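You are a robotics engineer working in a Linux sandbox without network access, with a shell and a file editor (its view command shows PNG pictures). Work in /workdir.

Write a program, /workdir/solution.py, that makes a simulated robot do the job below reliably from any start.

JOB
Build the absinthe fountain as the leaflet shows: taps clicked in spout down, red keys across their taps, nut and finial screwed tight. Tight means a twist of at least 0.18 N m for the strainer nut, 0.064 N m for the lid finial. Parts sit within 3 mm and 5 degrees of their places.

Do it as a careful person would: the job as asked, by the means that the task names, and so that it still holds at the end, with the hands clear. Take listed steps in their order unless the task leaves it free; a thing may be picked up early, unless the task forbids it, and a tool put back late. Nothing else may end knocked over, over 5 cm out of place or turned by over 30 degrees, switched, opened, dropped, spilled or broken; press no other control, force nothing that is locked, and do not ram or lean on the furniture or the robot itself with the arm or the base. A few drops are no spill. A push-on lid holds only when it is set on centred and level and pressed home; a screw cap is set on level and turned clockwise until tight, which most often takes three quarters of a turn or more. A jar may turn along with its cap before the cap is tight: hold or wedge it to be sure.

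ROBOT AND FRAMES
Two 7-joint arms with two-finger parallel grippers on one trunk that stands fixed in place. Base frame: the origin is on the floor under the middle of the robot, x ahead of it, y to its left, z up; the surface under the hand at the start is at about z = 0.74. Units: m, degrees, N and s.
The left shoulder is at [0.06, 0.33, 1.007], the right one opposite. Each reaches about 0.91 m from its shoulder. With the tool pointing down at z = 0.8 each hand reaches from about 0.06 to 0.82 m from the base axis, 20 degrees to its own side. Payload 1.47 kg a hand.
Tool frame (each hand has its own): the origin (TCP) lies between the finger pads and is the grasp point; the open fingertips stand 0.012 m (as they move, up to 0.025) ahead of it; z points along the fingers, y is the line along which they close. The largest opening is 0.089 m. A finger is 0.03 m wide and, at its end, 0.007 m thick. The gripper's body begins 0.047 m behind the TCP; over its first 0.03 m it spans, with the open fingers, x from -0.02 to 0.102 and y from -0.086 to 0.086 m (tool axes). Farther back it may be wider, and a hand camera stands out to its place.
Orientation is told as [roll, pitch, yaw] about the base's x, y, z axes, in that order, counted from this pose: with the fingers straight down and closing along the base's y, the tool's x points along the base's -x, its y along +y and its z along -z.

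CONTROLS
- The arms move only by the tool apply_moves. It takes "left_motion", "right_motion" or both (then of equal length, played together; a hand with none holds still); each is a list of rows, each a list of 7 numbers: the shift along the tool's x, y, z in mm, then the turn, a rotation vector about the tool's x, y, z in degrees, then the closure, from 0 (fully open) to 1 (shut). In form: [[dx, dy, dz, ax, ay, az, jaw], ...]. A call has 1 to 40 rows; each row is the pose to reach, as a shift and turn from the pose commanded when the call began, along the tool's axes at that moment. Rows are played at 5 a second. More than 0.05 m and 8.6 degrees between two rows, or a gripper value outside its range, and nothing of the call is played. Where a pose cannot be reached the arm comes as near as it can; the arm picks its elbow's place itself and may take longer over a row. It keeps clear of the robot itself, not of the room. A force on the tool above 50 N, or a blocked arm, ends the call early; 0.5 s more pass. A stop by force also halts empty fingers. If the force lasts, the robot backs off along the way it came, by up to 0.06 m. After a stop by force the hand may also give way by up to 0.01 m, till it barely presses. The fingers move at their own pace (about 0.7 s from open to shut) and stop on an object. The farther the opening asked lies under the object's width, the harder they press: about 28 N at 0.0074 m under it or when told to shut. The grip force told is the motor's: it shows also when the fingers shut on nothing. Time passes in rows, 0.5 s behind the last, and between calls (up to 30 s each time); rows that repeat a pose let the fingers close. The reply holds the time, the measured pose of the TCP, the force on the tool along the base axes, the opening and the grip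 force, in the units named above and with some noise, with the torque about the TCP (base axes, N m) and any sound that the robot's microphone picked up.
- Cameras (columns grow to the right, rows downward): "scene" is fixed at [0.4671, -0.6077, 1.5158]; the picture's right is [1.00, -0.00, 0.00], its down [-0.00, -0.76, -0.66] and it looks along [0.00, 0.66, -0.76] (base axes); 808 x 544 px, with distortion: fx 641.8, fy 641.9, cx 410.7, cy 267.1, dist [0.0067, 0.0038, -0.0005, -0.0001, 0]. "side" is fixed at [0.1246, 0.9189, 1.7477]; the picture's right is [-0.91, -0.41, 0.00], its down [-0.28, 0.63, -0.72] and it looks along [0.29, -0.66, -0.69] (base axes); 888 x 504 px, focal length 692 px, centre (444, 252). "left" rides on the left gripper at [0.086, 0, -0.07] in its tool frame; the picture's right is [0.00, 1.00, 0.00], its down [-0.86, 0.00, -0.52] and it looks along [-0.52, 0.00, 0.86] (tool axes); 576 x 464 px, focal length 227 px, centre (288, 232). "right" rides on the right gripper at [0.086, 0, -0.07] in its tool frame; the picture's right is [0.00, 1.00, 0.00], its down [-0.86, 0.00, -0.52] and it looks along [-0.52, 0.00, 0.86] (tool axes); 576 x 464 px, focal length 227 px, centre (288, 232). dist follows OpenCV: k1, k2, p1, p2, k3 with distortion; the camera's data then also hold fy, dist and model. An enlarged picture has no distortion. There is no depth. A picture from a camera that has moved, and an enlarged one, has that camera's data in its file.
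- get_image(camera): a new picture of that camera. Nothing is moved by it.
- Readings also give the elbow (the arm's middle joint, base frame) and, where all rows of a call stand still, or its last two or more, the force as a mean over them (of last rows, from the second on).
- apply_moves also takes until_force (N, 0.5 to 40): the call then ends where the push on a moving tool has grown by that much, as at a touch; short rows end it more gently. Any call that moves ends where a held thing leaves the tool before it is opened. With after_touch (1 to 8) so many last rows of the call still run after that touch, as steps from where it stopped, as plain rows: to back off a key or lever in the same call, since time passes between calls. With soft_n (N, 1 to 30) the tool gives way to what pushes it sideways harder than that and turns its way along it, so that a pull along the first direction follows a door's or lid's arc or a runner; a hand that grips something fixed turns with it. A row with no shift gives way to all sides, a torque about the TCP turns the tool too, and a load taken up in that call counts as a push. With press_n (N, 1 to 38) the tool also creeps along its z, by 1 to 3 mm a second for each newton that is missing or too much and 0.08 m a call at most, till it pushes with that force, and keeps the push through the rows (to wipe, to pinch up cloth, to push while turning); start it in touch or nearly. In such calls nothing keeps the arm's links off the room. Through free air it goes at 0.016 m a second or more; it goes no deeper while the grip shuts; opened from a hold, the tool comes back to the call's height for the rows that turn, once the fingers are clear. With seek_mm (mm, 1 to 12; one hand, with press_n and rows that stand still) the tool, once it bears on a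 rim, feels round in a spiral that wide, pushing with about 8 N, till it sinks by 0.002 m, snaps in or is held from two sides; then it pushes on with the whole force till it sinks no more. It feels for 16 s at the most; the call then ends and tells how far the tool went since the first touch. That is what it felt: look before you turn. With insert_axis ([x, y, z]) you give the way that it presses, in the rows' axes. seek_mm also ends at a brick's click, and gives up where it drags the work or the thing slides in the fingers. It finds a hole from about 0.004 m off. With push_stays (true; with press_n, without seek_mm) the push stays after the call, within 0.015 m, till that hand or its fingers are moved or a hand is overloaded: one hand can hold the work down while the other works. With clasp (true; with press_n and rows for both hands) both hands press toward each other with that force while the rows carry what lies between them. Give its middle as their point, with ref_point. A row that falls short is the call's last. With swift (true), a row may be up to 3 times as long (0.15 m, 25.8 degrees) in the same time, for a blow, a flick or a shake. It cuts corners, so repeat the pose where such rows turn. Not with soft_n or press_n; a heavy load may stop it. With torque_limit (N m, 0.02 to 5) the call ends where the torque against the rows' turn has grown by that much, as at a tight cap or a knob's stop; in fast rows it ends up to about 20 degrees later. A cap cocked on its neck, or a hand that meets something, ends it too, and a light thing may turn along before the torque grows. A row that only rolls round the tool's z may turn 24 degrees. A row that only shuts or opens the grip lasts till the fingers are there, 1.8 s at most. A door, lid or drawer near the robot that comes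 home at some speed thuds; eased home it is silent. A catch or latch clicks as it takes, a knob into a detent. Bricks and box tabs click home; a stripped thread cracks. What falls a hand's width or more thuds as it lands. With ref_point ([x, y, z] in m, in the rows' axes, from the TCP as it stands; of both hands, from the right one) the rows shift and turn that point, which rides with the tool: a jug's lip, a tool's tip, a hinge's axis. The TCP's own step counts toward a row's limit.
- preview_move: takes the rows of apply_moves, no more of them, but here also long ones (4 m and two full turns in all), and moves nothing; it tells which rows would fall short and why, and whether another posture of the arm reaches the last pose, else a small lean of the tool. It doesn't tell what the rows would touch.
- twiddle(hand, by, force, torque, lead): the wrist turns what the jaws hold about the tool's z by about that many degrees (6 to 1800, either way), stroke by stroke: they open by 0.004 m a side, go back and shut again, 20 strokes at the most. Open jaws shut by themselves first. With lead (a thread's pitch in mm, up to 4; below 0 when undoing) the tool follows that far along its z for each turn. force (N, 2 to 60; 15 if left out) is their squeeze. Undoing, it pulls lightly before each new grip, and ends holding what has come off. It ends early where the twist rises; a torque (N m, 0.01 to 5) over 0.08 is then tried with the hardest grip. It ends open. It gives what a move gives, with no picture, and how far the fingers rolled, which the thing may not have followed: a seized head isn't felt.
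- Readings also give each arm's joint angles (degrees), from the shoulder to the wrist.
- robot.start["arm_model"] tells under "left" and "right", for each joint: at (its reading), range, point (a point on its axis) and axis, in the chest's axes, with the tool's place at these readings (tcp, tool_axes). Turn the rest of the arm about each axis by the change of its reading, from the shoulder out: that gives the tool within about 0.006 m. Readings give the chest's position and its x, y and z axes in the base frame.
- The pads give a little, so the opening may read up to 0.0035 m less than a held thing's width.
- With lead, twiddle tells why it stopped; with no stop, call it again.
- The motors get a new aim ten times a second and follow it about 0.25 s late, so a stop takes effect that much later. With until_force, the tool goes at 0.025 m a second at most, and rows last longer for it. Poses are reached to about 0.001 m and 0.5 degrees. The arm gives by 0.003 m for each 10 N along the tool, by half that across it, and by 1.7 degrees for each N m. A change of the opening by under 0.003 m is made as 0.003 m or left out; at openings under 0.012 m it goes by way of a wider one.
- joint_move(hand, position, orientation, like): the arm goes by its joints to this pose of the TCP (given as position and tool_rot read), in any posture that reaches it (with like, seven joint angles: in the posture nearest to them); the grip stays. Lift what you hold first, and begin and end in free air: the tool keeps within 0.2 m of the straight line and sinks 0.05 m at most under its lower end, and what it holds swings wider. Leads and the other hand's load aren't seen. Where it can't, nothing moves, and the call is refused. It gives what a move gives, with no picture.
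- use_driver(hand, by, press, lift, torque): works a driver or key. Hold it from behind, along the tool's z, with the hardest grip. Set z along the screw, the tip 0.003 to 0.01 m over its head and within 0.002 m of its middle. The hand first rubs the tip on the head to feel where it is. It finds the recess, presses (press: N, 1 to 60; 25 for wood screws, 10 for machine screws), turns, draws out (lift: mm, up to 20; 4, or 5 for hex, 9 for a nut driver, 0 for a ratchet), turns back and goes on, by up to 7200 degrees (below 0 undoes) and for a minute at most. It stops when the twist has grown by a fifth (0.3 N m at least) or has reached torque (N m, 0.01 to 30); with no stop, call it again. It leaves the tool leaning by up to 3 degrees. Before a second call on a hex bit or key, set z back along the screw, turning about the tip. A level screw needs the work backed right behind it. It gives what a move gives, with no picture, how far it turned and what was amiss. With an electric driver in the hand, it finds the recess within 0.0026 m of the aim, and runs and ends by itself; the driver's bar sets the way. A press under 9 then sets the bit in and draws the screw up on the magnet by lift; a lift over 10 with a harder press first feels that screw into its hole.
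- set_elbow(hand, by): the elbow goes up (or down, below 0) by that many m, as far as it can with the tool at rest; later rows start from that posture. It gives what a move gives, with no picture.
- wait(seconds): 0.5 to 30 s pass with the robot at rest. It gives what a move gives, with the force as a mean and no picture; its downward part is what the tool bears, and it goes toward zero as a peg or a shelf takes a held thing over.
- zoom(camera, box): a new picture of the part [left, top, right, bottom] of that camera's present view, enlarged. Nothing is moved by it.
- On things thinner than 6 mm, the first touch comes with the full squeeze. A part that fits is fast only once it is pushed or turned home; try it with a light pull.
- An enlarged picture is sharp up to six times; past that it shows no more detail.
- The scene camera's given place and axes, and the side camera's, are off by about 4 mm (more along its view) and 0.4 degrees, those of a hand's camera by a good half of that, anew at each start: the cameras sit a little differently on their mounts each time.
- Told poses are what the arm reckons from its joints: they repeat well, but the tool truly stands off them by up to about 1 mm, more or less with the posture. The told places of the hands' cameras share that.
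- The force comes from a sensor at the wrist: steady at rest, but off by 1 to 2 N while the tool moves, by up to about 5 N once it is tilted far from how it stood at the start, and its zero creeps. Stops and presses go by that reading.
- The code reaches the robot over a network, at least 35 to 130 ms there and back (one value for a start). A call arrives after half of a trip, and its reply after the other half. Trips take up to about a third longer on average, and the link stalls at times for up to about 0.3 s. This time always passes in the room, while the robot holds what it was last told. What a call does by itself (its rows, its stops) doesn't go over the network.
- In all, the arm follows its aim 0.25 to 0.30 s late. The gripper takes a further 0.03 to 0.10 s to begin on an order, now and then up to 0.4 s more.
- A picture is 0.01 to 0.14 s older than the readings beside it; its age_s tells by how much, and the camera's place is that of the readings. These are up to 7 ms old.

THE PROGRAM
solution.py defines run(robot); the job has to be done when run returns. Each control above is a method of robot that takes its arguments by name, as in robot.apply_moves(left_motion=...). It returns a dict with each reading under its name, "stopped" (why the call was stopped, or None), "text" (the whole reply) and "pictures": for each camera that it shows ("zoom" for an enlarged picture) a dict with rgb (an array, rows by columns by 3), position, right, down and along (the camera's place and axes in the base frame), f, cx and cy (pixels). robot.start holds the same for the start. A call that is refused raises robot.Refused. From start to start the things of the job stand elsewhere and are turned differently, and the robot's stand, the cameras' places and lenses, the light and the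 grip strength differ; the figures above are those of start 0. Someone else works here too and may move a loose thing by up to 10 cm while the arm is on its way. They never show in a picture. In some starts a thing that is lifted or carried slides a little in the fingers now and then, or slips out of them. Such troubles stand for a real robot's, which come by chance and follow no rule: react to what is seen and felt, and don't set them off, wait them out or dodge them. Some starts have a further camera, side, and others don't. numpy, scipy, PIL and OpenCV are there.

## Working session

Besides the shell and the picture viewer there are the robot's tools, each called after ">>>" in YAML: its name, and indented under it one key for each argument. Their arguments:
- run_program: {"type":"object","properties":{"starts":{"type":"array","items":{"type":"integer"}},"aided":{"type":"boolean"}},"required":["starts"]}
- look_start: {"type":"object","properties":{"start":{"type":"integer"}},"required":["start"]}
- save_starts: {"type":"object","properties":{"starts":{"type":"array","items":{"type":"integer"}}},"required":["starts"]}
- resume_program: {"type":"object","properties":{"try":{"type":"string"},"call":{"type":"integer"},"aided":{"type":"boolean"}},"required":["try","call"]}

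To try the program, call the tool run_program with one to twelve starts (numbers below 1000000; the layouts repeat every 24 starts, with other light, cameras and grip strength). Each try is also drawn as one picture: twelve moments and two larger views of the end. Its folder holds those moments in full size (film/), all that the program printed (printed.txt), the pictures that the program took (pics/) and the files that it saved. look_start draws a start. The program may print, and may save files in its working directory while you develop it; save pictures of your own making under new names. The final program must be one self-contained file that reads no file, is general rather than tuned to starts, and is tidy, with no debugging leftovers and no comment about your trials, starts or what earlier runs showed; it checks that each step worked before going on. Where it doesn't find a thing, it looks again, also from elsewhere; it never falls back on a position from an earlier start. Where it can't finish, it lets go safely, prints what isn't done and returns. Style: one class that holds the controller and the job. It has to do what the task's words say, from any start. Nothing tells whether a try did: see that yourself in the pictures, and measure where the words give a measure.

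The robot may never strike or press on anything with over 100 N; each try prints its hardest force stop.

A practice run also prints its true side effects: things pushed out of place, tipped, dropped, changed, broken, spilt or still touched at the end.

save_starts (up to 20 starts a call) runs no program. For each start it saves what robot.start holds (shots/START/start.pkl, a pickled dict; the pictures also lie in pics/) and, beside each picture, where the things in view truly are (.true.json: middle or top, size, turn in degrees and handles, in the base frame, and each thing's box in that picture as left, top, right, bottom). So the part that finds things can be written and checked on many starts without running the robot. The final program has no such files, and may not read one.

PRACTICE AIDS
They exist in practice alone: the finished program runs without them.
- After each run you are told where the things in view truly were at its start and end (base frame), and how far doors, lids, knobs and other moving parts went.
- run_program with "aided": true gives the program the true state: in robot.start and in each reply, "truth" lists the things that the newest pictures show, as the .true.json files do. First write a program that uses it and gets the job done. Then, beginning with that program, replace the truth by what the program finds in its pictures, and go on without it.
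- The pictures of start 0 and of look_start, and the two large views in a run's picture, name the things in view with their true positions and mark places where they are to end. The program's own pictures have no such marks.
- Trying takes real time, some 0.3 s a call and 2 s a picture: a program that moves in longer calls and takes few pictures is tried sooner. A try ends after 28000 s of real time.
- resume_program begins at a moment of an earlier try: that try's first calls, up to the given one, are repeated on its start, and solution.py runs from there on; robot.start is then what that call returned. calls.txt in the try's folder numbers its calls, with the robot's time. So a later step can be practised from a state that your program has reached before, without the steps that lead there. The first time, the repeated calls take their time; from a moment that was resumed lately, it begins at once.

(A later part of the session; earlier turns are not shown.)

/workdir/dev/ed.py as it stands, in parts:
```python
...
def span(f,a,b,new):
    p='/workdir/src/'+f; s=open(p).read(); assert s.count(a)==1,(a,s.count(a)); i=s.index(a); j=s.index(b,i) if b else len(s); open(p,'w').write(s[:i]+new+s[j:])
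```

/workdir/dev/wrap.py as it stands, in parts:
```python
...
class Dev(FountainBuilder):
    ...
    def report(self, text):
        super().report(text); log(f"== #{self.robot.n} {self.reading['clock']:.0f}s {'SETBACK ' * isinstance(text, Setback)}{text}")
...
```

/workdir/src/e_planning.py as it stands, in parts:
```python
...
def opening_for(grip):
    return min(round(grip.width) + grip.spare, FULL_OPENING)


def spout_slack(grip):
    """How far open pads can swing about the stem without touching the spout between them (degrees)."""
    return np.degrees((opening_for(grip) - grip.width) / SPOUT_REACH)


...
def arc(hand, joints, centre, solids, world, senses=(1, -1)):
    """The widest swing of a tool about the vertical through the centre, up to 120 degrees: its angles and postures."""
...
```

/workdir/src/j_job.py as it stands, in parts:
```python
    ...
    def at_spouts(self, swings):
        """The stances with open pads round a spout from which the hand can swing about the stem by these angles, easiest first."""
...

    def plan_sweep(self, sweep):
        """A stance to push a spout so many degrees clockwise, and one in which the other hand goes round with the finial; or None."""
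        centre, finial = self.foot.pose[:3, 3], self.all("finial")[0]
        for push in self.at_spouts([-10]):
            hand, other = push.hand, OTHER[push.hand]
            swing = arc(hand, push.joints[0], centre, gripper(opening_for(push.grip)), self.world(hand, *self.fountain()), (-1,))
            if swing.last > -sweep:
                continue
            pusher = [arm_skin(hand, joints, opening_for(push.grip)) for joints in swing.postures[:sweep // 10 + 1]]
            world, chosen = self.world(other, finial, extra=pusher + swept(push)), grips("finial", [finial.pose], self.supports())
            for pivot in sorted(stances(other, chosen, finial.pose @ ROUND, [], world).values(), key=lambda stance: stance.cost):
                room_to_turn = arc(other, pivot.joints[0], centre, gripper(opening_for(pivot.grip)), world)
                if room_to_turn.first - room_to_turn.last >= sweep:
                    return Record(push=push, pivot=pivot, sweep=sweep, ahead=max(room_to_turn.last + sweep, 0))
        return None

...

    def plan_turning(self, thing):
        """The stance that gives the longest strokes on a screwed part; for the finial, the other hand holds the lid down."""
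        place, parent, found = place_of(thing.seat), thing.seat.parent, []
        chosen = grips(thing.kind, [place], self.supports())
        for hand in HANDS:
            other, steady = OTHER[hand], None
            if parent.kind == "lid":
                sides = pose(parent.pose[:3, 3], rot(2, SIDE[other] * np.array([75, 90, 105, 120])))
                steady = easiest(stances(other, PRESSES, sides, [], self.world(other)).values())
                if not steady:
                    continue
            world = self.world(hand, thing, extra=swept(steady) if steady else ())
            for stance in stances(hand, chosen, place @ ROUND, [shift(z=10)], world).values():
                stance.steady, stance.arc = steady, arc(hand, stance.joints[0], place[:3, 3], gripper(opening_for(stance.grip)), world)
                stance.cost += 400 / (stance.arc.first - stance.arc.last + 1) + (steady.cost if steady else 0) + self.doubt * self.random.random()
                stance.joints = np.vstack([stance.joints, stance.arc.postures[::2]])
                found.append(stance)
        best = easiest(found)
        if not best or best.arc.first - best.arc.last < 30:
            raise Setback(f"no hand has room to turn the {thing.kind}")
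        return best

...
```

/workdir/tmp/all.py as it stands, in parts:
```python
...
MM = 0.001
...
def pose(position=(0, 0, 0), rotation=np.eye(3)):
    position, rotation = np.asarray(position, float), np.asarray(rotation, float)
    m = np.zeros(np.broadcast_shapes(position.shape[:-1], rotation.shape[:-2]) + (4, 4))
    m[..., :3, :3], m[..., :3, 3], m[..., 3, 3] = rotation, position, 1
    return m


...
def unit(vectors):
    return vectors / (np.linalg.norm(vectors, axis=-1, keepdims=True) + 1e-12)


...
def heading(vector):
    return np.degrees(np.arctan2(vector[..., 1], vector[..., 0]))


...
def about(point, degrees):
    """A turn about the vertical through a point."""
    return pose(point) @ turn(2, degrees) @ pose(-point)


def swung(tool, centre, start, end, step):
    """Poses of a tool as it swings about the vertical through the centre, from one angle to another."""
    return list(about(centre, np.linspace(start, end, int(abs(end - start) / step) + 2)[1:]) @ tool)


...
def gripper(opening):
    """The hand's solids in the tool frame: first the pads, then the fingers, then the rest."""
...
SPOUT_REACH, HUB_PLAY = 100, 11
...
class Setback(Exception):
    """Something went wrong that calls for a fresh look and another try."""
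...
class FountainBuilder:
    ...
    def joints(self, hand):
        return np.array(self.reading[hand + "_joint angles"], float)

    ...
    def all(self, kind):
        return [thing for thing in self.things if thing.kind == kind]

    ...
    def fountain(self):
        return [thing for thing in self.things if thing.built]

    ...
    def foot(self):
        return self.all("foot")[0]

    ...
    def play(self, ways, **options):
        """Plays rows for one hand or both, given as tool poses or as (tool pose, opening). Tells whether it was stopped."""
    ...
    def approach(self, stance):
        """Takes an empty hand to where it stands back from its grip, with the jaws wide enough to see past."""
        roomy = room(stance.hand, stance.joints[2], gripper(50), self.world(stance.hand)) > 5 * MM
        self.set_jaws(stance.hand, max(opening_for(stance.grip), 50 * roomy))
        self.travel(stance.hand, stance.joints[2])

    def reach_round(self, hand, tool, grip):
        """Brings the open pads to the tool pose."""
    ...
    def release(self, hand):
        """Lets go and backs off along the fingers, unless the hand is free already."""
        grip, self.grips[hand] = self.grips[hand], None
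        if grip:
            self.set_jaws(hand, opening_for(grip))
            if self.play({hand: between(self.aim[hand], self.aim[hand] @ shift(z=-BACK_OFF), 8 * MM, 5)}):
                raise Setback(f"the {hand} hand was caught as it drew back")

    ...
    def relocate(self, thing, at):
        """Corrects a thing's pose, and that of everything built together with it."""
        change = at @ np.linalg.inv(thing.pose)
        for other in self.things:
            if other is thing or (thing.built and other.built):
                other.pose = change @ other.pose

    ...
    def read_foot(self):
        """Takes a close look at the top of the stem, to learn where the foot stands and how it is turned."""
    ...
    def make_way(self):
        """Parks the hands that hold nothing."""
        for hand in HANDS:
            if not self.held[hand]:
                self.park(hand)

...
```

```bash
cd /workdir && for s in 13 28 30 31 36; do echo "--- $s"; grep -n "uf: 12\|'until_force': 12\|until_force.: 12" runs/057_start$s/log.txt | cut -c1-700; grep "^X" runs/057_start$s/log.txt | grep -A1 "sweep" | cut -c1-200; done
```

```text
--- 13
1285:#1304 2601.8 apply [(26,[36.4,-98.1,43.4,-46.0,0.0,38.6,0.8]),(26,[2.6,-4.8,0.9,-20.5,-0.0,56.4,1.0])] {'until_force': 12} l p=[533.0,14.6,901.5] r=[0.8,50.2,134.2] F=[1.2,0.4,-1.9] M=[-0.17,-0.09,-0.12] w=20.0 | r p=[616.8,-57.4,1066.1] r=[-0.6,20.4,159.4] F=[3.2,0.0,-0.4] M=[0.07,0.06,-0.01] w=22.7 stopped in row 21 (left hand): the force on the tool changed by as muc 
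1404:#1425 2864.5 apply [(26,[-40.0,97.9,40.0,42.4,-0.0,42.4,0.8]),(26,[2.6,-4.8,0.9,-20.5,0.0,56.4,1.0])] {'until_force': 12} l p=[580.4,42.8,902.6] r=[-0.7,-44.9,-71.5] F=[1.6,0.5,-1.3] M=[-0.17,0.08,-0.18] w=19.5 | r p=[620.3,-58.9,1070.3] r=[-0.2,20.7,-176.4] F=[2.5,0.6,0.3] M=[0.11,0.06,0.04] w=22.7 stopped in row 17 (left hand): the force on the tool changed by as muc 
X #1284 pre-sweep_round hub 0.0 [0.621, -0.06] keys [-2, -1, 1, -2] | sleeve -103 bowl -104 nut -55 lid 167 finial -160
X #1360 approve hub -37.0 [0.626, -0.058] keys [0, 0, 2, 0] | foot -122 sleeve -135 bowl -140 nut -90 lid 118 finial 152
--
X #1406 pre-sweep_round hub -37.0 [0.626, -0.058] keys [0, 0, 2, 0] | sleeve -135 bowl -140 nut -90 lid 118 finial 152
X #1483 approve hub -58.0 [0.635, -0.056] keys [0, 2, 0, 0] | foot -143 sleeve -156 bowl -161 nut -111 lid 85 finial 119
--- 28
1294:#1302 2439.6 apply [(26,[1.4,-2.4,0.2,-10.4,0.0,59.1,1.0]),(26,[32.5,-98.2,46.5,-49.1,0.0,34.4,0.8])] {'until_force': 12} l p=[617.6,92.9,1064.4] r=[0.2,9.6,132.9] F=[-3.7,1.8,0.5] M=[0.0,0.02,-0.04] w=22.9 | r p=[577.2,-18.7,901.3] r=[1.5,55.1,-117.5] F=[-1.3,-0.2,0.1] M=[0.07,-0.16,-0.08] w=20.0 stopped in row 14 (right hand): the force on the tool changed by as mu 
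X #1284 pre-sweep_round hub 180.0 [0.62, 0.09] keys [0, 0, 0, 0] | sleeve 75 bowl 147 nut 97 lid 57 finial -114
X #1358 approve hub 166.0 [0.617, 0.092] keys [2, 1, 1, 0] | foot -99 sleeve 65 bowl 134 nut 84 lid 30 finial -141
--- 30
1380:#1389 2684.0 apply [(38,[7.9,-10.3,6.6,-57.9,0.0,68.9,1.0]),(38,[-72.8,113.2,86.7,68.9,0.0,57.9,0.8])] {'until_force': 12} l p=[679.1,-55.5,1059.8] r=[0.1,39.9,147.6] F=[1.4,2.8,0.1] M=[-0.22,0.18,-0.23] w=22.9 | r p=[632.3,-165.2,901.1] r=[-1.4,-50.3,57.4] F=[0.7,0.9,-0.2] M=[-0.07,0.04,-0.03] w=19.6 stopped in row 16 (right hand): the force on the tool changed by as mu 
X #1371 pre-sweep_round hub 91.0 [0.689, -0.061] keys [2, 1, 0, 1] | sleeve 47 bowl -141 nut -76 lid -142 finial -128
X #1446 approve hub 68.0 [0.685, -0.061] keys [3, 2, 1, 1] | foot -108 sleeve 26 bowl -165 nut -98 lid -175 finial -161
--- 31
1241:#1258 2310.2 apply [(26,[2.6,-4.8,0.9,-20.5,0.0,56.4,1.0]),(26,[-36.4,98.1,43.4,46.0,0.0,38.6,0.8])] {'until_force': 12} l p=[665.6,92.4,1063.9] r=[0.0,20.2,141.8] F=[-0.8,-1.1,-0.5] M=[0.02,-0.19,0.1] w=22.9 | r p=[635.5,-25.3,904.0] r=[-1.3,-50.2,66.3] F=[-2.3,-0.2,1.0] M=[-0.03,-0.1,-0.13] w=19.5 stopped in row 12 (right hand): the force on the tool changed by as mu 
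X #1240 pre-sweep_round hub 90.0 [0.671, 0.091] keys [1, 0, 1, 0] | sleeve 175 bowl -145 nut -50 lid -48 finial -132
X #1316 approve hub 84.0 [0.668, 0.088] keys [1, 0, 0, 0] | foot -95 sleeve 170 bowl -152 nut -56 lid -70 finial -154
--- 36
1335:#1358 2547.0 apply [(38,[5.2,-5.5,1.9,-30.8,0.0,84.6,1.0]),(38,[57.1,-114.2,98.9,-77.9,0.0,45.0,0.8])] {'until_force': 12} l p=[663.1,43.1,1062.7] r=[0.1,19.5,158.6] F=[-2.7,2.3,0.7] M=[-0.01,0.06,-0.05] w=22.4 | r p=[627.3,-66.5,897.6] r=[0.7,60.3,-116.3] F=[0.0,1.3,0.5] M=[-0.19,0.06,-0.1] w=20.0 stopped in row 13 (right hand): the force on the tool changed by as mu 
X #1340 pre-sweep_round hub -89.0 [0.67, 0.042] keys [1, 0, 0, 0] | sleeve -164 bowl 122 nut 138 lid 69 finial -147
X #1417 approve hub -105.0 [0.664, 0.043] keys [1, 0, 0, 0] | foot -100 sleeve -177 bowl 105 nut 122 lid 60 finial -176
```

```bash
cd /workdir && cat src/b_robot.py
```

```text
# ---------------------------------------------------------------- the robot's body

HANDS = ("left", "right")
OTHER = {"left": "right", "right": "left"}
SIDE = {"left": 1.0, "right": -1.0}
SHOULDER = {hand: np.array([0.06, 0.33 * SIDE[hand], 1.007]) for hand in HANDS}
UPPER_ARM = np.array([0.0525, 0.0, 0.293])
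FOREARM = np.array([-0.0775, 0.0, 0.3425])
WRIST = np.array([-0.076, 0.0, 0.2468])
JOINT_LOW = np.array([-165.0, -105, -165, 38, -165, -80, -168])
JOINT_HIGH = np.array([165.0, 105, 165, 170, 165, 155, 168])
DOWN = np.diag([-1.0, 1.0, -1.0])
FULL_OPENING = 88.7
CAMERA = pose((0.086, 0, -0.07), rot(1, -31.1) @ rot(2, 90))
BALL = np.vstack([circle(np.cos(a), np.sin(a), 0.35) for a in np.linspace(-1.4, 1.4, 9)])
PEDESTALS = np.vstack([SHOULDER[hand] - Z * drop + 0.08 * BALL for hand in HANDS for drop in np.arange(0, 0.3, 0.05)])


def mirror(hand):
    return np.array([-SIDE[hand], 1] * 3 + [-SIDE[hand]])


def forward(hand, joints):
    """Tool pose, elbow and wrist of an arm."""
    q = np.asarray(joints, float) * mirror(hand)
    r = rot(2, q[..., 0]) @ rot(1, q[..., 1]) @ rot(2, q[..., 2])
    elbow = SHOULDER[hand] + r @ UPPER_ARM
    r = r @ rot(1, q[..., 3])
    wrist = elbow + r @ FOREARM
    r = r @ rot(2, q[..., 4]) @ rot(1, q[..., 5])
    return pose(wrist + r @ WRIST, r @ rot(2, q[..., 6] + 180)), elbow, wrist


def inverse(hand, tools):
    """Postures that reach the tool poses, two for each value tried for the last joint: (strain, joints)."""
    q7 = np.arange(-165.0, 165.1, 7.5)
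    d = np.einsum("nji,nj->ni", tools[:, :3, :3], tools[:, :3, 3] - SHOULDER[hand])
    d6 = np.einsum("kij,nj->nki", rot(2, q7 + 180), d) - WRIST
    a, b = np.linalg.norm(UPPER_ARM), np.linalg.norm(FOREARM)
    bend = ((d6 ** 2).sum(-1) - a * a - b * b) / (2 * a * b)
    n, k = np.nonzero(np.abs(bend) < 1)
    d6 = d6[n, k]
    q4 = np.degrees(np.arccos(bend[n, k]) + np.arctan2(*UPPER_ARM[::2]) - np.arctan2(*FOREARM[::2]))
    d4 = rot(1, -q4) @ UPPER_ARM + FOREARM
    ratio = d4[:, 2] / np.hypot(d6[:, 0], d6[:, 2])
    keep = np.tile(np.nonzero(np.abs(ratio) < 1)[0], 2)
    sign = np.repeat([1.0, -1.0], len(keep) // 2)
    strain, joints = np.full((len(tools), 2 * len(q7)), np.inf), np.zeros((len(tools), 2 * len(q7), 7))
    n, slot, q7, q4, d4, d6 = n[keep], 2 * k[keep] + (sign < 0), q7[k[keep]], q4[keep], d4[keep], d6[keep]
    q6 = wrap(np.degrees(sign * np.arccos(ratio[keep]) - np.arctan2(d6[:, 0], d6[:, 2])))
    q5 = wrap(180 - heading(np.einsum("nij,nj->ni", rot(1, q6), d6)))
    r = tools[n, :3, :3] @ rot(2, -q7 - 180) @ rot(1, -q6) @ rot(2, -q5) @ rot(1, -q4)
    q1 = heading(r[:, :, 2])
    q2 = np.degrees(np.arccos(np.clip(r[:, 2, 2], -1, 1)))
    q3 = np.degrees(np.arctan2(r[:, 2, 1], -r[:, 2, 0]))
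    back = np.abs(q3) > 90
    q = np.stack([wrap(q1 + 180 * back), np.where(back, -q2, q2), wrap(q3 + 180 * back), q4, q5, q6, q7], 1)
    spare = np.minimum(q - JOINT_LOW, JOINT_HIGH - q)
    effort = 3 * (0.3 - (r @ UPPER_ARM)[:, 2]) + np.abs(q5) / 150 + np.abs(q[:, 2]) / 300
    effort += (np.maximum(30 - spare, 0) ** 2).sum(1) / 900
    strain[n, slot], joints[n, slot] = np.where((spare > 0).all(1), effort, np.inf), q * mirror(hand)
    return strain, joints


def follow(hand, ways):
    """The easiest posture for each way, which is a few tool poses near each other: (strain, joints at each pose)."""
    strain, joints = inverse(hand, ways.reshape(-1, 4, 4))
    strain, joints = strain.reshape(*ways.shape[:2], -1).max(1), joints.reshape(*ways.shape[:2], -1, 7)
    strain[np.ptp(joints[..., 4:], axis=1).max(-1) > 40] = np.inf
    best, each = strain.argmin(1), np.arange(len(ways))
    return strain[each, best], joints[each, :, best]


def arm_balls(tool, elbow, wrist):
    """Centres and radii of balls that cover the forearm and the wrist."""
    t = np.linspace(0, 1, 8)[:, None]
    flange = apply(tool, (0, 0, -0.247))
    centres = np.vstack([elbow + (wrist - elbow) * t, (wrist + flange) / 2])
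    return centres, np.r_[np.linspace(0.095, 0.07, 8), 0.065]


def fingertip(opening):
    """How far the fingertips stand ahead of the TCP (mm)."""
    return np.sqrt(54.7 ** 2 - (opening / 2 - 9) ** 2) - 29.6


def link(a, b, width, depth):
    """A bar of the finger linkage from (y, z) to (y, z)."""
    span = np.subtract(b, a)
    frame = shift(0, *a) @ turn(0, heading(span))
    return moved(frame, box("black", (-depth, depth), (-width, np.linalg.norm(span) + width), (-width, width)))


def pads(opening):
    y, tip = opening / 2, fingertip(opening)
    pad = join(box("black", (-15, 15), (y, y + 2), (tip - 37, tip - 1)),
               box("black", (-16, 16), (y + 2, y + 7), (tip - 38, tip)))
    return join(pad, moved(turn(2, 180), pad))


@lru_cache(None)
def gripper(opening):
    """The hand's solids in the tool frame: first the pads, then the fingers, then the rest."""
    y, tip = opening / 2, fingertip(opening)
    pivot = (y + 11, tip - 46)
    finger = join(box("black", (-9, 9), (y + 7, y + 15), (tip - 46, tip - 9)),
                  link(pivot, (20, -75.6), 6.5, 15), link(pivot, (y + 40, tip - 70), 7, 8),
                  link((y + 40, tip - 70), (35, -90), 7, 7))
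    return join(pads(opening), finger, moved(turn(2, 180), finger),
                box("white", (-27, 27), (-53, 53), (-80, -47)), box("white", (-39, 39), (-53, 53), (-155, -80)),
                rod("white", 45, -260, -155), box("black", (-56, -29), (-20, 20), (-116, -79)),
                moved(CAMERA, join(box("black", (-14, 14), (-14, 14), (-27, -2)))),
                moved(shift(37, 0, -120) @ turn(1, 57), box("black", (-5, 5), (-8, 8), (0, 60))))


@lru_cache(None)
def hand_skin(opening):
    return surface(gripper(opening), 6 * MM)


def upper_arm(hand, joints):
    """Points on an arm between shoulder and elbow."""
    return (np.linspace(SHOULDER[hand], forward(hand, joints)[1], 6)[:, None] + 0.09 * BALL).reshape(-1, 3)


def arm_skin(hand, joints, opening):
    """Points on an arm and its hand."""
    tool, elbow, wrist = forward(hand, joints)
    centres, radii = arm_balls(tool, elbow, wrist)
    return np.vstack([apply(tool, hand_skin(opening)), (centres[:, None] + radii[:, None, None] * BALL).reshape(-1, 3)])
```

```bash
cd /workdir && cat src/g_looking.py
```

```text
    # ------------------------------------------------------------ looking

    def picture(self, hand, points=None):
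        """A view from a hand's camera: all that it sees, or enlarged on the points."""
        self.rest()
        lens = self.lenses[hand]
        size = np.array(lens["rgb"].shape[1::-1], float)
        camera = self.tool(hand) @ self.cameras.get(hand, CAMERA)
        centre, half = size / 2, size / 2
        if points is not None:
            seen = apply(np.linalg.inv(camera), points)
            pixels = seen[:, :2] / np.maximum(seen[:, 2:], 0.02) * lens["f"] + (lens["cx"], lens["cy"])
            half = half * np.clip(((np.ptp(pixels, axis=0) + 24) / size).max(), 1 / 6, 1)
            centre = np.clip((pixels.min(0) + pixels.max(0)) / 2, half, size - half)
        frame = np.clip(np.r_[centre - half, centre + half], 0, np.r_[size, size])
        picture = self.robot.zoom(camera=hand, box=frame.tolist())["pictures"]["zoom"]
        other = OTHER[hand]
        hands = join(moved(self.tool(hand), gripper(self.opening(hand))[:14]), moved(self.tool(other), gripper(self.opening(other))))
        view = make_view(picture, camera, hands)
        view.hands = hands
        return view

    def screens(self, others, seen):
        """The solids of the other things that may hide those to be seen. Only what lies in the bowl is looked at through it."""
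        solids = solids_of(*others)
        return opaque(solids) if any(thing and thing.kind in ("bowl", "nut") for thing in seen) else solids

    def measure(self, views, things, bodies):
        """Fits the bodies of these things to the views, in which the other things may hide them."""
        others = self.screens([thing for thing in self.things if not any(thing is own for own in things)], things)
        for view in views:
            view.blockers = join(view.hands, others)
        wider = [Record(**{**vars(body), "freedom": 3 * body.freedom}) for body in bodies]
        fit(views, bodies, 1.5 * MM)
        if min(body.quality for body in bodies) < 0.5:
            fit(views, wider, 1.5 * MM)
            if sum(wide.quality - body.quality for wide, body in zip(wider, bodies)) > 0.08:
                for body, wide in zip(bodies, wider):
                    vars(body).update(vars(wide))

    def calibrate(self, hand):
        """Finds where the camera sits on the hand, from how it sees the open pads."""
        tool, skin = self.tool(hand), surface(pads(FULL_OPENING))
        views = [self.picture(hand, apply(tool, skin[skin[:, 1] * side > 0])) for side in (-1, 1)]
        for view in views:
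            view.camera, view.eye, view.blockers = CAMERA, CAMERA[:3, 3], NOTHING
        body = make_body(pads(FULL_OPENING), np.eye(4), 2.5, 0)
        fit(views, [body], 0)
        self.cameras[hand] = np.linalg.inv(body.pose) @ CAMERA if body.quality > 0.45 else CAMERA

    def aim_camera(self, hand, centre, directions, costs, distances, world):
        """Takes the camera to the best place from which it sees the centre from one of the directions."""
        spans, rolls, tips = np.array(list(product(distances, np.arange(0, 360, 30), (0, 20)))).T
        solids = gripper(FULL_OPENING)
        here = self.joints(hand)

        def from_direction(i):
            d = directions[i]
            facing = pose(centre, rot(2, heading(d)) @ rot(1, angle(d, Z) + 180))
            tools = facing @ shift(z=-spans / MM) @ turn(2, rolls) @ turn(0, -tips) @ np.linalg.inv(CAMERA)
            strain, joints = follow(hand, tools[:, None])
            strain += costs[i] + 6 * (spans - min(distances)) + tips / 100 + np.abs(joints[:, 0] - here).sum(1) / 1000

            def check(k):
                roomy = room(hand, joints[k, 0], solids, world) > 0.9 * AMPLE
                return Record(cost=strain[k], joints=joints[k, 0], direction=d) if roomy else None

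            return cheapest(strain, check, 12)

        for _ in range(3):
            best = cheapest(costs + 0.3, from_direction)
            if not best:
                break
            if self.find_way(hand, best.joints):
                if self.jaws[hand] < FULL_OPENING:
                    self.set_jaws(hand, FULL_OPENING)
                return
            costs = costs + 3 * (angle(directions, best.direction) < 35)
        raise Setback(f"the {hand} camera finds no place to look from")

    def watch(self, hand, marks, other_eye=None, extra=(), steep=False):
        """Takes the camera to where it sees the marks (points, by thing) well, and from another side than the other eye."""
        centre = np.vstack([points for _, points in marks]).mean(0)
        directions = np.array([rot(2, a) @ rot(1, -e) @ X for a, e in product(range(0, 360, 20), (18, 30, 45, 60, 75))])
        costs = (8 * (1 - directions[:, 2]) if steep else 0.5 * np.abs(directions[:, 2] - 0.5)) + self.doubt * self.random.random(len(directions))
        if other_eye is not None:
            costs += 4 * (1 - np.sin(np.radians(angle(directions, other_eye - centre))))
        other = moved(self.tool(OTHER[hand]), gripper(self.opening(OTHER[hand])))
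        for thing, points in marks:
            near = [t for t in self.things if t is not thing and np.linalg.norm(t.pose[:3, 3] - centre) < 0.3]
            blockers = join(other, self.screens(near, [seen for seen, _ in marks]))
            points = self.random.permutation(points)[:40]
            shown = np.array([1 - hidden(blockers, centre + 0.2 * d, points, MM).mean() for d in directions])
            costs += 4 * (1 - shown / (shown.max() + 1e-6))
        self.aim_camera(hand, centre, directions, costs, (0.19, 0.24, 0.3), self.world(hand, extra=extra))

    def overlook(self, hand, spot):
        """A wide view of the table from above the spot."""
        directions = unit(np.array([Z] + list(Z + 0.3 * circle(1, 0, 1))))
        self.aim_camera(hand, np.r_[spot, TABLE], directions, 0.02 * angle(directions, Z), (0.36, 0.42, 0.48), self.world(hand))
        if hand not in self.cameras:
            self.calibrate(hand)
        view = self.picture(hand)
        view.shares, view.open = classify(view), uncovered(view, view.hands)
        return view

    def survey(self):
        """Looks the table over and finds all that isn't built in yet; looks from further places while something is missing."""
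        known = self.fountain()
        views = []
        for attempt in range(3):
            for hand in HANDS:
                self.park(OTHER[hand])
                for spot in ((0.72, 0.22), (0.56, 0.03), (0.46, 0.25)):
                    jitter = self.random.uniform(-0.08, 0.08, 2) * (attempt > 0 or self.doubt > 0)
                    views.append(self.overlook(hand, np.multiply(spot, (1, SIDE[hand])) + jitter))
            self.area = table_top(views)
            self.things = known + recognise(views, self.area, known)
            if not self.things:
                continue
            self.clutter = find_clutter(views, self.area, self.things)
            if all(len(self.all(kind)) == COUNT.get(kind, 1) for kind in SHAPES):
                break
        self.park(HANDS[-1])
        if not self.all("foot"):
            raise Setback("no foot was found")

    def relocate(self, thing, at):
        """Corrects a thing's pose, and that of everything built together with it."""
        change = at @ np.linalg.inv(thing.pose)
        for other in self.things:
            if other is thing or (thing.built and other.built):
                other.pose = change @ other.pose

    def confirm(self, hand, thing):
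        """Takes a close look at a thing on the table before it is picked up."""
        view = self.picture(hand, skin_of(thing))
        bodies = [on_table(make_thing(thing.kind, at), 3, 8) for at in [thing.pose] + thing.rivals]
        for body in bodies:
            self.measure([view], [thing], [body])
        best = max(bodies, key=lambda body: body.seen * (body.quality - 0.3 + 0.04 * (body is bodies[0])))
        if best.quality < 0.4:
            raise Setback(f"the {thing.kind} isn't where it was")
        turned = turned_key(view, best.pose) if thing.kind == "key" and angle(best.pose[:3, 2], Z) < 10 else None
        thing.pose, thing.rivals = best.pose if turned is None else turned, []
        return best is bodies[0]

    def standing(self, built, at, shifts, turns):
        """Built things, to be fitted as one with their foot at this pose."""
        return make_body(moved(np.linalg.inv(self.foot.pose), solids_of(*built)), at, shifts, (0, 0, turns), pivot=np.zeros(3))

    def carried(self, hand, sunk):
        """What a hand holds, to be fitted: it may have sunk (mm), slid and turned between the pads."""
        hold, axes = self.held[hand], self.tool(hand)[:3, :3]
        at = pose(axes @ (axes[2] * (1, 0, 1)) * -sunk * MM) @ hold.thing.pose
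        return make_body(SHAPES[hold.thing.kind], at, (2.5, 0.6, 2.5), (1.5, 4, 2.5), axes,
                         apply(np.linalg.inv(at) @ self.tool(hand), (0, 0, 0.015)))

    def look_round(self, stance, marks, points, sides):
        """Views of the points from a hand's own camera, and from so many sides by the other hand, which stays out of its way."""
        hand = stance.hand
        views = [self.picture(hand, points)]
        for side in range(sides):
            self.watch(OTHER[hand], marks, views[-1].eye if side == sides - 1 else None, swept(stance))
            views.append(self.picture(OTHER[hand], points))
        return views

    def look_closely(self, marks, points, steep=False):
        """Views of the points from two sides, one by each hand; the first may have to be from above."""
        first = HANDS[int(points[:, 1].mean() > self.foot.pose[1, 3] + 0.04) if steep else 0]
        self.watch(first, marks, steep=steep)
        self.watch(OTHER[first], marks, apply(self.tool(first), CAMERA[:3, 3]))
        return [self.picture(hand, points) for hand in (first, OTHER[first])]

    def read_foot(self):
        """Takes a close look at the top of the stem, to learn where the foot stands and how it is turned."""
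        foot = self.foot
        foot.built = True
        top = skin_of(*self.fountain())
        top = top[np.abs(top[:, 2] - TABLE - 0.16) < 0.035]
        views = self.look_closely([(foot, top)], top)
        bodies = [self.standing(self.fountain(), foot.pose @ turn(2, yaw), (2, 2, 0.6), 6) for yaw in range(-30, 60, 15)]
        for body in bodies:
            self.measure(views, self.fountain(), [body])
        best = max(bodies, key=lambda body: body.quality)
        if best.quality < 0.35:
            raise Setback("the stem isn't seen where it should be")
        self.relocate(foot, best.pose)

    def read_hold(self, hand, views, parent=None, solids=None):
        """Learns how the thing lies between the pads and, from these solids of it, where its parent stands."""
        hold, fits = self.held[hand], []
        for sunk in (0, 13, 26):
            bodies = [make_body(solids, parent.pose, (1.5, 1.5, 0.6), (0, 0, 2), pivot=np.zeros(3))] if parent else []
            bodies.append(self.carried(hand, sunk))
            self.measure(views, [hold.thing, parent], bodies)
            fits.append(Record(bodies=bodies, cost=0.06 * (sunk > 0) - bodies[-1].quality))
            if bodies[-1].quality > 0.62:
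                break
        bodies = min(fits, key=lambda found: found.cost).bodies
        if min(body.quality for body in bodies) < 0.35:
            raise Setback(f"the {hold.thing.kind} isn't seen in the hand as it should be")
        hold.offset, hold.thing.pose = np.linalg.inv(self.tool(hand)) @ bodies[-1].pose, bodies[-1].pose
        if parent:
            self.relocate(parent, bodies[0].pose)

    def inspect(self, thing, stance=None):
        """Measures where a built thing sits; tells how far (mm) and by how much (degrees) it is out of its seat.

        With a stance, that hand looks from where it is.
        """
        key = thing.kind == "key"
        others = [other for other in self.fountain() if other is not thing and (not key or other.kind in ("sleeve", "hub", "tap"))]
        skin, rest = skin_of(thing), skin_of(*others)
        marks, points = [(thing, skin)], np.vstack([skin, rest[cKDTree(skin).query(rest)[0] < 35 * MM]])
        views = self.look_round(stance, marks, points, 1 + (self.doubt > 0)) if stance else self.look_closely(marks, points, key)
        at = turned_key(views[0], pose(thing.pose[:3, 3], place_of(thing.seat)[:3, :3])) if key else thing.pose
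        fixed = self.standing(others, self.foot.pose, (1.5, 1.5, 1), 1)
        seated = make_body(SHAPES[thing.kind], thing.pose if at is None else at, 1.5, (0.5, 0.5, 0) if key else (1, 1, 3))
        self.measure(views, others + [thing], [fixed, seated])
        if at is None or min(fixed.quality, seated.quality) < 0.3:
            thing.built = fixed.quality < 0.3 or not (self.doubt or (at is None and seated.quality < 0.4))
            raise Setback(f"the {thing.kind} isn't seen in its place")
        self.relocate(self.foot, fixed.pose)
        differences = [difference(place, seated.pose) for place in place_of(thing.seat) @ SYMMETRY[thing.kind]]
        thing.index = np.argmin([np.linalg.norm(r) for _, r in differences])
        thing.pose, (d, r) = seated.pose, differences[thing.index]
        if len(differences) > 4:
            r = r[:2]
        return np.linalg.norm(d) / MM, np.linalg.norm(r)
```

```bash
cd /workdir && cat src/f_builder.py; grep -n "def arc" -A32 src/e_planning.py; grep -n "def swung\|def spout_slack\|def about" -A7 src/*.py
```

```text
# ---------------------------------------------------------------- the controller and the job

class Setback(Exception):
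    """Something went wrong that calls for a fresh look and another try."""


class Refusal(Setback):
    """The robot has refused a call."""


class OutOfReach(Setback):
    """No hand can get at a seat."""


class FountainBuilder:
    def __init__(self, robot):
        self.robot, self.reading = robot, robot.start
        self.random = np.random.default_rng(0)
        self.lenses = {hand: robot.start["pictures"][hand] for hand in HANDS}
        self.cameras = {}
        self.grips = {hand: None for hand in HANDS}
        self.held = {hand: None for hand in HANDS}
        self.jaws = {hand: FULL_OPENING for hand in HANDS}
        self.aim = {hand: self.tool(hand) for hand in HANDS}
        self.things = []
        self.area = np.array(WORKSPACE)
        self.clutter = cells(WORKSPACE, 15 * MM, TABLE + 0.2).reshape(-1, 3)
        self.snaps = 0
        self.doubt = 0.0
        self.surveyed = False
        self.drawn_nearer = False
        self.square = None
        self.out_of_reach = False

    # ------------------------------------------------------------ readings

    def tool(self, hand):
        turned = Rotation.from_euler("xyz", self.reading[hand + "_tool_rot"], degrees=True).as_matrix()
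        return pose(self.reading[hand + "_position"], turned @ DOWN)

    def joints(self, hand):
        return np.array(self.reading[hand + "_joint angles"], float)

    def opening(self, hand):
        return min(round(self.reading[hand + "_grip_width"] / MM), FULL_OPENING)

    def force(self, hand):
        return np.array(self.reading[hand + "_ft_force"])

    def twist(self, hand, thing):
        """The torque on a hand about the axis of an upright thing."""
        return self.reading[hand + "_moment"][2] + np.cross((self.tool(hand) - thing.pose)[:3, 3], self.force(hand))[2]

    def command(self, control, **arguments):
        """Calls a control, keeps its readings and notices what has left a hand. Tells whether it was stopped."""
        try:
            self.reading = getattr(self.robot, control)(**arguments)
        except self.robot.Refused as refusal:
            raise Refusal(f"{control} was refused: {refusal}") from refusal
        stopped = self.reading["stopped"] or ""
        self.snaps += "snap" in self.reading["text"]
        for hand, hold in self.held.items():
            if hold:
                hold.thing.pose = self.tool(hand) @ hold.offset
                if self.opening(hand) < 2 or ("left the tool" in stopped and hand in stopped):
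                    self.held[hand] = None
                    raise Setback(f"the {hold.thing.kind} slipped out of the {hand} hand")
        return bool(stopped)

    def rest(self, seconds=0.5):
        self.command("wait", seconds=seconds)

    def report(self, text):
        print(f"{self.reading['clock']:.0f} s: {text}")

    def all(self, kind):
        return [thing for thing in self.things if thing.kind == kind]

    def loose(self, kind):
        return [thing for thing in self.all(kind) if not thing.built]

    def fountain(self):
        return [thing for thing in self.things if thing.built]

    @property
    def foot(self):
        return self.all("foot")[0]

    # ------------------------------------------------------------ moving

    def play(self, ways, **options):
        """Plays rows for one hand or both, given as tool poses or as (tool pose, opening). Tells whether it was stopped."""
        motions = {}
        for hand, rows in ways.items():
            motion = motions[hand + "_motion"] = []
            for row in rows:
                tool, self.jaws[hand] = row if isinstance(row, tuple) else (row, self.jaws[hand])
                d, r = difference(self.aim[hand], tool)
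                motion.append([*(d / MM).tolist(), *r.tolist(), float(np.clip(1 - self.jaws[hand] / FULL_OPENING, 0, 1))])
            self.aim[hand] = tool
        stopped = True
        try:
            stopped = self.command("apply_moves", **motions, **options)
        finally:
            if stopped or "press_n" in options:
                self.aim.update({hand: self.tool(hand) for hand in ways})
        return stopped

    def move(self, hand, goal, step=15 * MM, swing=5.0, **options):
        """Moves the tool straight to the goal, with the grip as it is. Tells whether it stopped short."""
        tools = between(self.aim[hand], goal, step, swing)
        if any(self.play({hand: tools[first:first + 40]}, **options) for first in range(0, len(tools), 40)):
            return True
        d, r = difference(self.tool(hand), goal)
        if np.linalg.norm(d) < 4 * MM and np.linalg.norm(r) < 3:
            return False
        self.aim[hand] = self.tool(hand)
        return True

    def relax(self, *hands):
        """Takes the aim of these hands back to where they really are, so that they stop pushing."""
        self.play({hand: [pose((self.tool(hand) - self.aim[hand])[:3, 3] * t) @ self.aim[hand] for t in (0.3, 0.6, 1)] for hand in hands})

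    def set_jaws(self, hand, opening):
        if opening:
            self.held[hand] = None
        self.play({hand: [(self.aim[hand], opening)] * 2})

    def world(self, hand, *without, extra=()):
        """The points that this hand has to keep off."""
        without += (self.held[hand] and self.held[hand].thing,)
        things = [thing for thing in self.things if not any(thing is other for other in without)]
        other = OTHER[hand]
        robot = [PEDESTALS, upper_arm(other, self.joints(other)), arm_skin(other, self.joints(other), self.opening(other))]
        return cKDTree(np.vstack([self.clutter, skin_of(*things), *robot, *extra]))

    def load(self, hand):
        """The hand's solids and those of what it holds, in the tool frame."""
        hold = self.held[hand]
        return join(gripper(self.opening(hand)), moved(hold.offset, SHAPES[hold.thing.kind]) if hold else NOTHING)

    def pass_to(self, hand, goal):
        """Turns the joints evenly to a posture. Tells whether the robot went along."""
        start = self.joints(hand)
        count = int(np.ceil((np.abs(goal - start) / (35, 35, 50, 45, 60, 60, 120)).max() - 0.005))
        for q in np.linspace(start, goal, count + 1)[1:]:
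            tool = forward(hand, q)[0]
            turned = Rotation.from_matrix(tool[:3, :3] @ DOWN).as_euler("xyz", degrees=True)
            stopped = True
            try:
                stopped = self.command("joint_move", hand=hand, position=tool[:3, 3].tolist(), orientation=turned.tolist(), like=q.tolist())
            except Refusal:
                return False
            finally:
                self.aim[hand] = self.tool(hand) if stopped else tool
            if stopped:
                raise Setback(f"the {hand} arm was stopped on its way")
        return True

    def find_way(self, hand, joints):
        """Takes the arm to a posture, round everything that is known. Tells whether it got there."""
        solids, world = self.load(hand), self.world(hand)
        for spread in (0, 12, 25, 40):
            way = route(hand, self.joints(hand), joints, solids, world, self.random, spread)
            if way and all(self.pass_to(hand, goal) for goal in way):
                return True
        return False

    def travel(self, hand, joints):
        if not self.find_way(hand, joints):
            raise Setback(f"no way for the {hand} arm")

    def park(self, hand):
        out_of_the_way = pose((0.36, 0.48 * SIDE[hand], 1.12), rot(2, 180 + 20 * SIDE[hand]) @ rot(1, 10) @ DOWN)
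        self.travel(hand, follow(hand, out_of_the_way[None, None])[1][0, 0])

    def approach(self, stance):
        """Takes an empty hand to where it stands back from its grip, with the jaws wide enough to see past."""
        roomy = room(stance.hand, stance.joints[2], gripper(50), self.world(stance.hand)) > 5 * MM
        self.set_jaws(stance.hand, max(opening_for(stance.grip), 50 * roomy))
        self.travel(stance.hand, stance.joints[2])

    def reach_round(self, hand, tool, grip):
        """Brings the open pads to the tool pose."""
        self.move(hand, tool @ shift(z=-BACK_OFF + 5))
        self.set_jaws(hand, opening_for(grip))
        self.grips[hand] = grip
        stopped = self.move(hand, tool @ shift(z=-8), step=5 * MM, until_force=6)
        stopped = stopped or self.move(hand, tool, step=2 * MM, until_force=6)
        if stopped and np.linalg.norm(difference(self.tool(hand), tool)[0]) > 2 * MM:
            raise Setback(f"the {hand} hand met something before it could grip")

    def close_on(self, hand, tool, grip):
        self.reach_round(hand, tool, grip)
        self.set_jaws(hand, 0)
        self.check_grip(hand)

    def shaky(self, hand):
        """Whether the held thing has slid far from where it was gripped."""
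        return np.linalg.norm((self.held[hand].offset @ self.grips[hand].tool)[:3, 3]) > 12 * MM

    def check_grip(self, hand):
        width = self.grips[hand].width
        if not -4 < self.opening(hand) - width < 3:
            raise Setback(f"the {hand} hand closed to {self.opening(hand)} mm instead of {width}")

    def release(self, hand):
        """Lets go and backs off along the fingers, unless the hand is free already."""
        grip, self.grips[hand] = self.grips[hand], None
        if grip:
            self.set_jaws(hand, opening_for(grip))
            if self.play({hand: between(self.aim[hand], self.aim[hand] @ shift(z=-BACK_OFF), 8 * MM, 5)}):
                raise Setback(f"the {hand} hand was caught as it drew back")
147:def arc(hand, joints, centre, solids, world, senses=(1, -1)):
148-    """The widest swing of a tool about the vertical through the centre, up to 120 degrees: its angles and postures."""
149-    tool = forward(hand, joints)[0]
150-    postures, strains = {0: joints}, {0: 0.0}
151-    for sense in senses:
152-        angles, before = sense * np.arange(10, 121, 10), joints
153-        for a, strain, options in zip(angles, *inverse(hand, about(centre, angles) @ tool)):
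154-            jump = np.abs(options - before).max(1)
155-            spare = np.minimum(options * mirror(hand) - JOINT_LOW, JOINT_HIGH - options * mirror(hand)).min(1)
156-            costs = np.where((jump < 30) & (spare > 10), strain + jump / 30, np.inf)
157-            before = options[costs.argmin()]
158-            if costs.min() == np.inf or room(hand, before, solids, world) < 3 * MM:
159-                break
160-            postures[a], strains[a] = before, strain[costs.argmin()]
161-    while len(postures) > 13:
162-        del postures[max((min(postures), max(postures)), key=strains.get)]
163-    return Record(first=max(postures), last=min(postures), postures=list(postures.values()))
164-
165-
166-def between_hands(giver, taker):
167-    """How far two hands that grip the same thing stay apart while either comes in or backs off."""
168-    gaps = []
169-    for (tool, grip), (other, its_grip) in ((giver, taker), (taker, giver)):
170-        standing = cKDTree(apply(other, hand_skin(round(its_grip.width))))
171-        gaps += [room_for(moved(tool @ shift(z=-back), gripper(opening_for(grip))), standing) for back in (0, 20, 40)]
172-    return min(gaps)
173-
174-
175-def meet(giver, taker, places, worlds):
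176-    """The easiest of the places for a thing to pass between two hands, each given as (hand, tool on the thing, grip)."""
177-    backs = shift(z=[0, -25, -BACK_OFF])
178-    found = [follow(hand, (places @ tool)[:, None] @ backs) for hand, tool, _ in (giver, taker)]
179-    strain = found[0][0] + found[1][0]
src/a_geometry.py:77:def about(point, degrees):
src/a_geometry.py-78-    """A turn about the vertical through a point."""
src/a_geometry.py-79-    return pose(point) @ turn(2, degrees) @ pose(-point)
src/a_geometry.py-80-
src/a_geometry.py-81-
src/a_geometry.py:82:def swung(tool, centre, start, end, step):
src/a_geometry.py-83-    """Poses of a tool as it swings about the vertical through the centre, from one angle to another."""
src/a_geometry.py-84-    return list(about(centre, np.linspace(start, end, int(abs(end - start) / step) + 2)[1:]) @ tool)
src/a_geometry.py-85-
src/a_geometry.py-86-
src/a_geometry.py-87-def between(a, b, step, swing):
src/a_geometry.py-88-    """Poses along the straight way from a to b, at most step (m) and swing (degrees) apart."""
src/a_geometry.py-89-    d, r = difference(a, b)
--
src/e_planning.py:92:def spout_slack(grip):
src/e_planning.py-93-    """How far open pads can swing about the stem without touching the spout between them (degrees)."""
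src/e_planning.py-94-    return np.degrees((opening_for(grip) - grip.width) / SPOUT_REACH)
src/e_planning.py-95-
src/e_planning.py-96-
src/e_planning.py-97-def stances(hand, chosen, places, leads, world):
src/e_planning.py-98-    """For each grip that can be used at one of the places, the cheapest way to stand so, by the grip's id.
src/e_planning.py-99-
```

```bash
cd /workdir/dev && cat > /tmp/e1.py <<'EOF'
from ed import *
span("j_job.py", "    def plan_sweep(self, sweep):", "    def plan_turning(self, thing):", '''    def plan_sweep(self):
        """The stance for the longest clockwise push on a spout. Pushed so, the fountain turns about a point beyond its stem."""
        centre, pushes = self.foot.pose[:3, 3], self.at_spouts([-10])
        for push in pushes:
            push.pivot = centre + 18 * MM * unit((centre - push.tool[:3, 3]) * (1, 1, 0))
            world = self.world(push.hand, *self.fountain())
            push.sweep = min(50, -arc(push.hand, push.joints[0], push.pivot, gripper(opening_for(push.grip)), world, (-1,)).last)
        best = max(pushes, key=lambda push: push.sweep)
        if best.sweep < 30:
            raise Setback("no hand has room to turn the fountain")
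        return best

    def sweep_round(self, push):
        """Pushes the fountain round by a spout, and its hub back from the end of its play."""
        hand, slack = push.hand, spout_slack(push.grip)
        self.approach(push)
        self.reach_round(hand, push.tool, push.grip)
        stopped = self.play({hand: swung(push.tool, push.pivot, 0, -push.sweep, 1.5)}, until_force=15)
        reached = heading(self.tool(hand)[:3, :3] @ push.tool[0, :3])
        self.relocate(self.foot, about(push.pivot, min(reached + (slack + HUB_PLAY) / 2, 0)) @ self.foot.pose)
        tool, centre, back = self.aim[hand], self.foot.pose[:3, 3], slack + HUB_PLAY / 2 + 0.5
        self.play({hand: swung(tool, centre, 0, back, 1) + swung(tool, centre, back, back - slack / 2, 1)})
        self.release(hand)
        if stopped:
            raise Setback("the fountain doesn't turn freely")
        self.read_foot()

    def turn_fountain(self):
        """Turns the fountain by about a quarter, so that its far tap comes within reach."""
        for key in self.all("key"):
            key.done = False
        turned = 0
        while turned < 70:
            self.make_way()
            push = self.plan_sweep()
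            self.sweep_round(push)
            turned += push.sweep - HUB_PLAY
        self.report("the fountain is turned")

''')
EOF
cp /tmp/e1.py e1.py && python3 e1.py && rm e1.py && grep -n "def plan_turning" ../src/j_job.py; grep -n "HUB_PLAY =\|SPOUT_REACH =" ../src/*.py; cat ed.py; cat wrap.py | head -120
```

```text
89:    def plan_turning(self, thing):
../src/c_parts.py:130:SPOUT_REACH, HUB_PLAY = 100, 11
def sub(p,*pairs):
    p='/workdir/'+(p if '/' in p else 'src/'+p); s=open(p).read()
    for a,b in zip(pairs[::2],pairs[1::2]):
        assert s.count(a)==1,(s.count(a),a)
        s=s.replace(a,b)
    open(p,'w').write(s)
def span(f,a,b,new):
    p='/workdir/src/'+f; s=open(p).read(); assert s.count(a)==1,(a,s.count(a)); i=s.index(a); j=s.index(b,i) if b else len(s); open(p,'w').write(s[:i]+new+s[j:])


# ================= development wrapper
import pickle, base64, time, zlib, traceback, re
LOG = open("log.txt", "w")
class Proxy:
    def __init__(s, robot, n=0):
        s._r, s.n, s.Refused = robot, n, robot.Refused
        s.start = robot.start
    def __getattr__(s, name):
        f = getattr(s._r, name)
        def call(**kw):
            s.n += 1
            try: L = f(**kw)
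            except s.Refused as e:
                log(f"#{s.n} {name} REFUSED {e} {kw.get('hand')} {np.round(kw.get('position', 0), 3)} {np.round(kw.get('like', 0))} | {getattr(s, 'q', '')}"); raise
            s.q = [L.get(h + "_joint angles") for h in HANDS]
            if name not in ("zoom", "wait"):
                hs = [h for h in HANDS if h + "_motion" in kw or kw.get("hand") == h]
                t = " | ".join(f"{h[0]} p={np.round(np.array(L[h+'_position'])*1000,1).tolist()} r={L[h+'_tool_rot']} F={L[h+'_ft_force']} M={L[h+'_moment']} w={L[h+'_grip_width']*1000:.1f}" for h in hs)
                rows = [kw[h + "_motion"] for h in hs if h + "_motion" in kw]
                ex = {k: v for k, v in kw.items() if k not in ("left_motion", "right_motion", "hand", "position", "orientation", "like")}
                log(f"#{s.n} {L['clock']} {name[:5]} {[(len(r), np.round(r[-1],1).tolist()) for r in rows] or ''} {ex or ''} {t} {(L['stopped'] or '')[:70]} {' '.join(re.findall('heard.*', L['text']))}".replace(", ", ","))
            return L
        return call
def log(t): LOG.write(t + "\n"); LOG.flush()
def overlay(view, bodies):
    im = (255 * (view.rgb / 255.) ** (1 / 1.3)).astype(np.uint8).copy()
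    for k, b in enumerate(bodies):
        p, _ = edges(moved(b.pose, b.solids), view.eye, max(0.5 * MM, 5 * np.linalg.norm(b.pose[:3, 3] - view.eye) / view.f))
        p = p[((p - view.eye) @ view.camera[:3, 2] > 0.01)]
        p = p[~hidden(view.blockers, view.eye, p, 0.3 * MM)]
        for u, w in project(view, p) + 0.5:
            if 0 <= u < im.shape[1] - 1 and 0 <= w < im.shape[0] - 1: im[int(w):int(w) + 2, int(u):int(u) + 2] = [(0, 255, 0), (0, 200, 255), (255, 0, 255)][k % 3]
    return im
_make_view = make_view
def make_view(picture, camera, blockers):
    v = _make_view(picture, camera, blockers); v.rgb = picture["rgb"]; v.lens = {k: picture[k] for k in ("f", "cx", "cy")}; return v
_route = route
def route(hand, start, goal, solids, world, random, spread):
    t = time.process_time(); w = _route(hand, start, goal, solids, world, random, spread)
    if w is None or spread:
        log(f"   route {hand} spread {spread} {w and len(w)} {time.process_time()-t:.0f}s")
        if w is None and spread == 0: pickle.dump((hand, start, goal, solids, world.data.astype(np.float32)), open(f"route{int(time.time()-T0)}.pkl", "wb"))
    return w
class Dev(FountainBuilder):
    k = 0
    def measure(self, views, things, bodies):
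        before = [b.pose.copy() for b in bodies]
        import copy; b0 = copy.deepcopy(bodies)
        super().measure(views, things, bodies)
        self.k += 1; name = f"m{self.robot.n:04d}_{self.k % 100:02d}_{things[0].kind}"
        ims = [overlay(v, bodies) for v in views]; H = max(i.shape[0] for i in ims)
        cv2.imwrite(name + ".jpg", np.hstack([np.pad(i, ((0, H - i.shape[0]), (0, 0), (0, 0))) for i in ims])[..., ::-1])
        pickle.dump(([dict(rgb=cv2.imencode(".jpg", v.rgb, [1, 97])[1], lens=v.lens, camera=v.camera, blockers=v.blockers, hands=v.hands) for v in views], b0), open(name + ".pkl", "wb"))
        log(f"   {name} " + " ".join(f"q={b.quality:.2f}/{b.seen} d={np.round((apply(b.pose,b.pivot)-apply(p,b.pivot))/MM,1).tolist()} r={np.round(Rotation.from_matrix(b.pose[:3,:3]@p[:3,:3].T).as_rotvec(degrees=True),1).tolist()}" for b, p in zip(bodies, before)).replace(", ", ","))
    def report(self, text):
        super().report(text); log(f"== #{self.robot.n} {self.reading['clock']:.0f}s {'SETBACK ' * isinstance(text, Setback)}{text}")
    def twist(self, hand, thing):
        t = super().twist(hand, thing)
        if self.jaws[hand] == 0: log(f"   twist {t:.3f} from {thing.turned:.0f}")
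        return t
    def inspect(self, thing, stance=None):
        r = super().inspect(thing, stance); d, a = difference(place_of(thing.seat) @ SYMMETRY[thing.kind][thing.index], thing.pose)
        log(f"   inspect {thing.kind} {np.round(d/MM,1)} {np.round(a,1)}"); return r
    def survey(self):
        super().survey(); log("   survey " + " ".join(f"{t.kind}({t.pose[0,3]*1000:.0f},{t.pose[1,3]*1000:.0f},{angle(t.pose[:3,2],Z):.0f};{t.score:.2f})" for t in self.things if not t.built or t.kind == "foot"))
    def plan_turning(self, thing):
        s = super().plan_turning(thing); log(f"== turning {s.hand} lean {angle(s.tool[:3,2],-Z):.0f} arc {s.arc.first}..{s.arc.last} cost {s.cost:.1f}"); return s
    def take(self, plan):
        f = lambda s: f"{s.hand} lean {angle(s.tool[:3,2],-Z):.0f} cost {s.cost:.1f}" if hasattr(s, "tool") else "held"
        log(f"== take {plan.thing.kind} at {np.round(plan.thing.pose[:3,3],3)} w={plan.pick.grip.width} {f(plan.pick)} -> {f(plan.put)} {'STOPOVER' * hasattr(plan, 'place')}{'RELAY' * hasattr(plan, 'meeting')}")
        return super().take(plan)
    def step(self, kind):
        state = {k: v for k, v in self.__dict__.items() if k not in ("robot", "reading")}
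        state["lenses"] = {h: dict(l, rgb=np.zeros(l["rgb"].shape[:2] + (0,))) for h, l in self.lenses.items()}
        pickle.dump((self.robot.n, state), open(f"s{self.robot.n:04d}_{kind}.pkl", "wb"))
        log(f"== step {kind} at call {self.robot.n} clock {self.reading['clock']} real {time.time()-T0:.0f} cpu {time.process_time():.0f}")
        if kind == UNTIL or (self.doubt >= STOP_DOUBT): raise KeyboardInterrupt
        super().step(kind)
UNTIL = None; STOP_DOUBT = 9; STATE = None; T0 = time.time()
def main(b): b.build(); b.stand_clear()
def run(robot):
    if STATE:
        n, state = pickle.loads(zlib.decompress(base64.b64decode(STATE)))
        b = Dev.__new__(Dev); b.__dict__.update(state); b.robot = Proxy(robot, n); b.reading = robot.start
    else: b = Dev(Proxy(robot))
    try: main(b)
    except KeyboardInterrupt: pass
    except Exception: t = traceback.format_exc(); log(t); print(t[-150:])
    print(f"calls {b.robot.n} real {time.time()-T0:.0f} cpu {time.process_time():.0f}")
```

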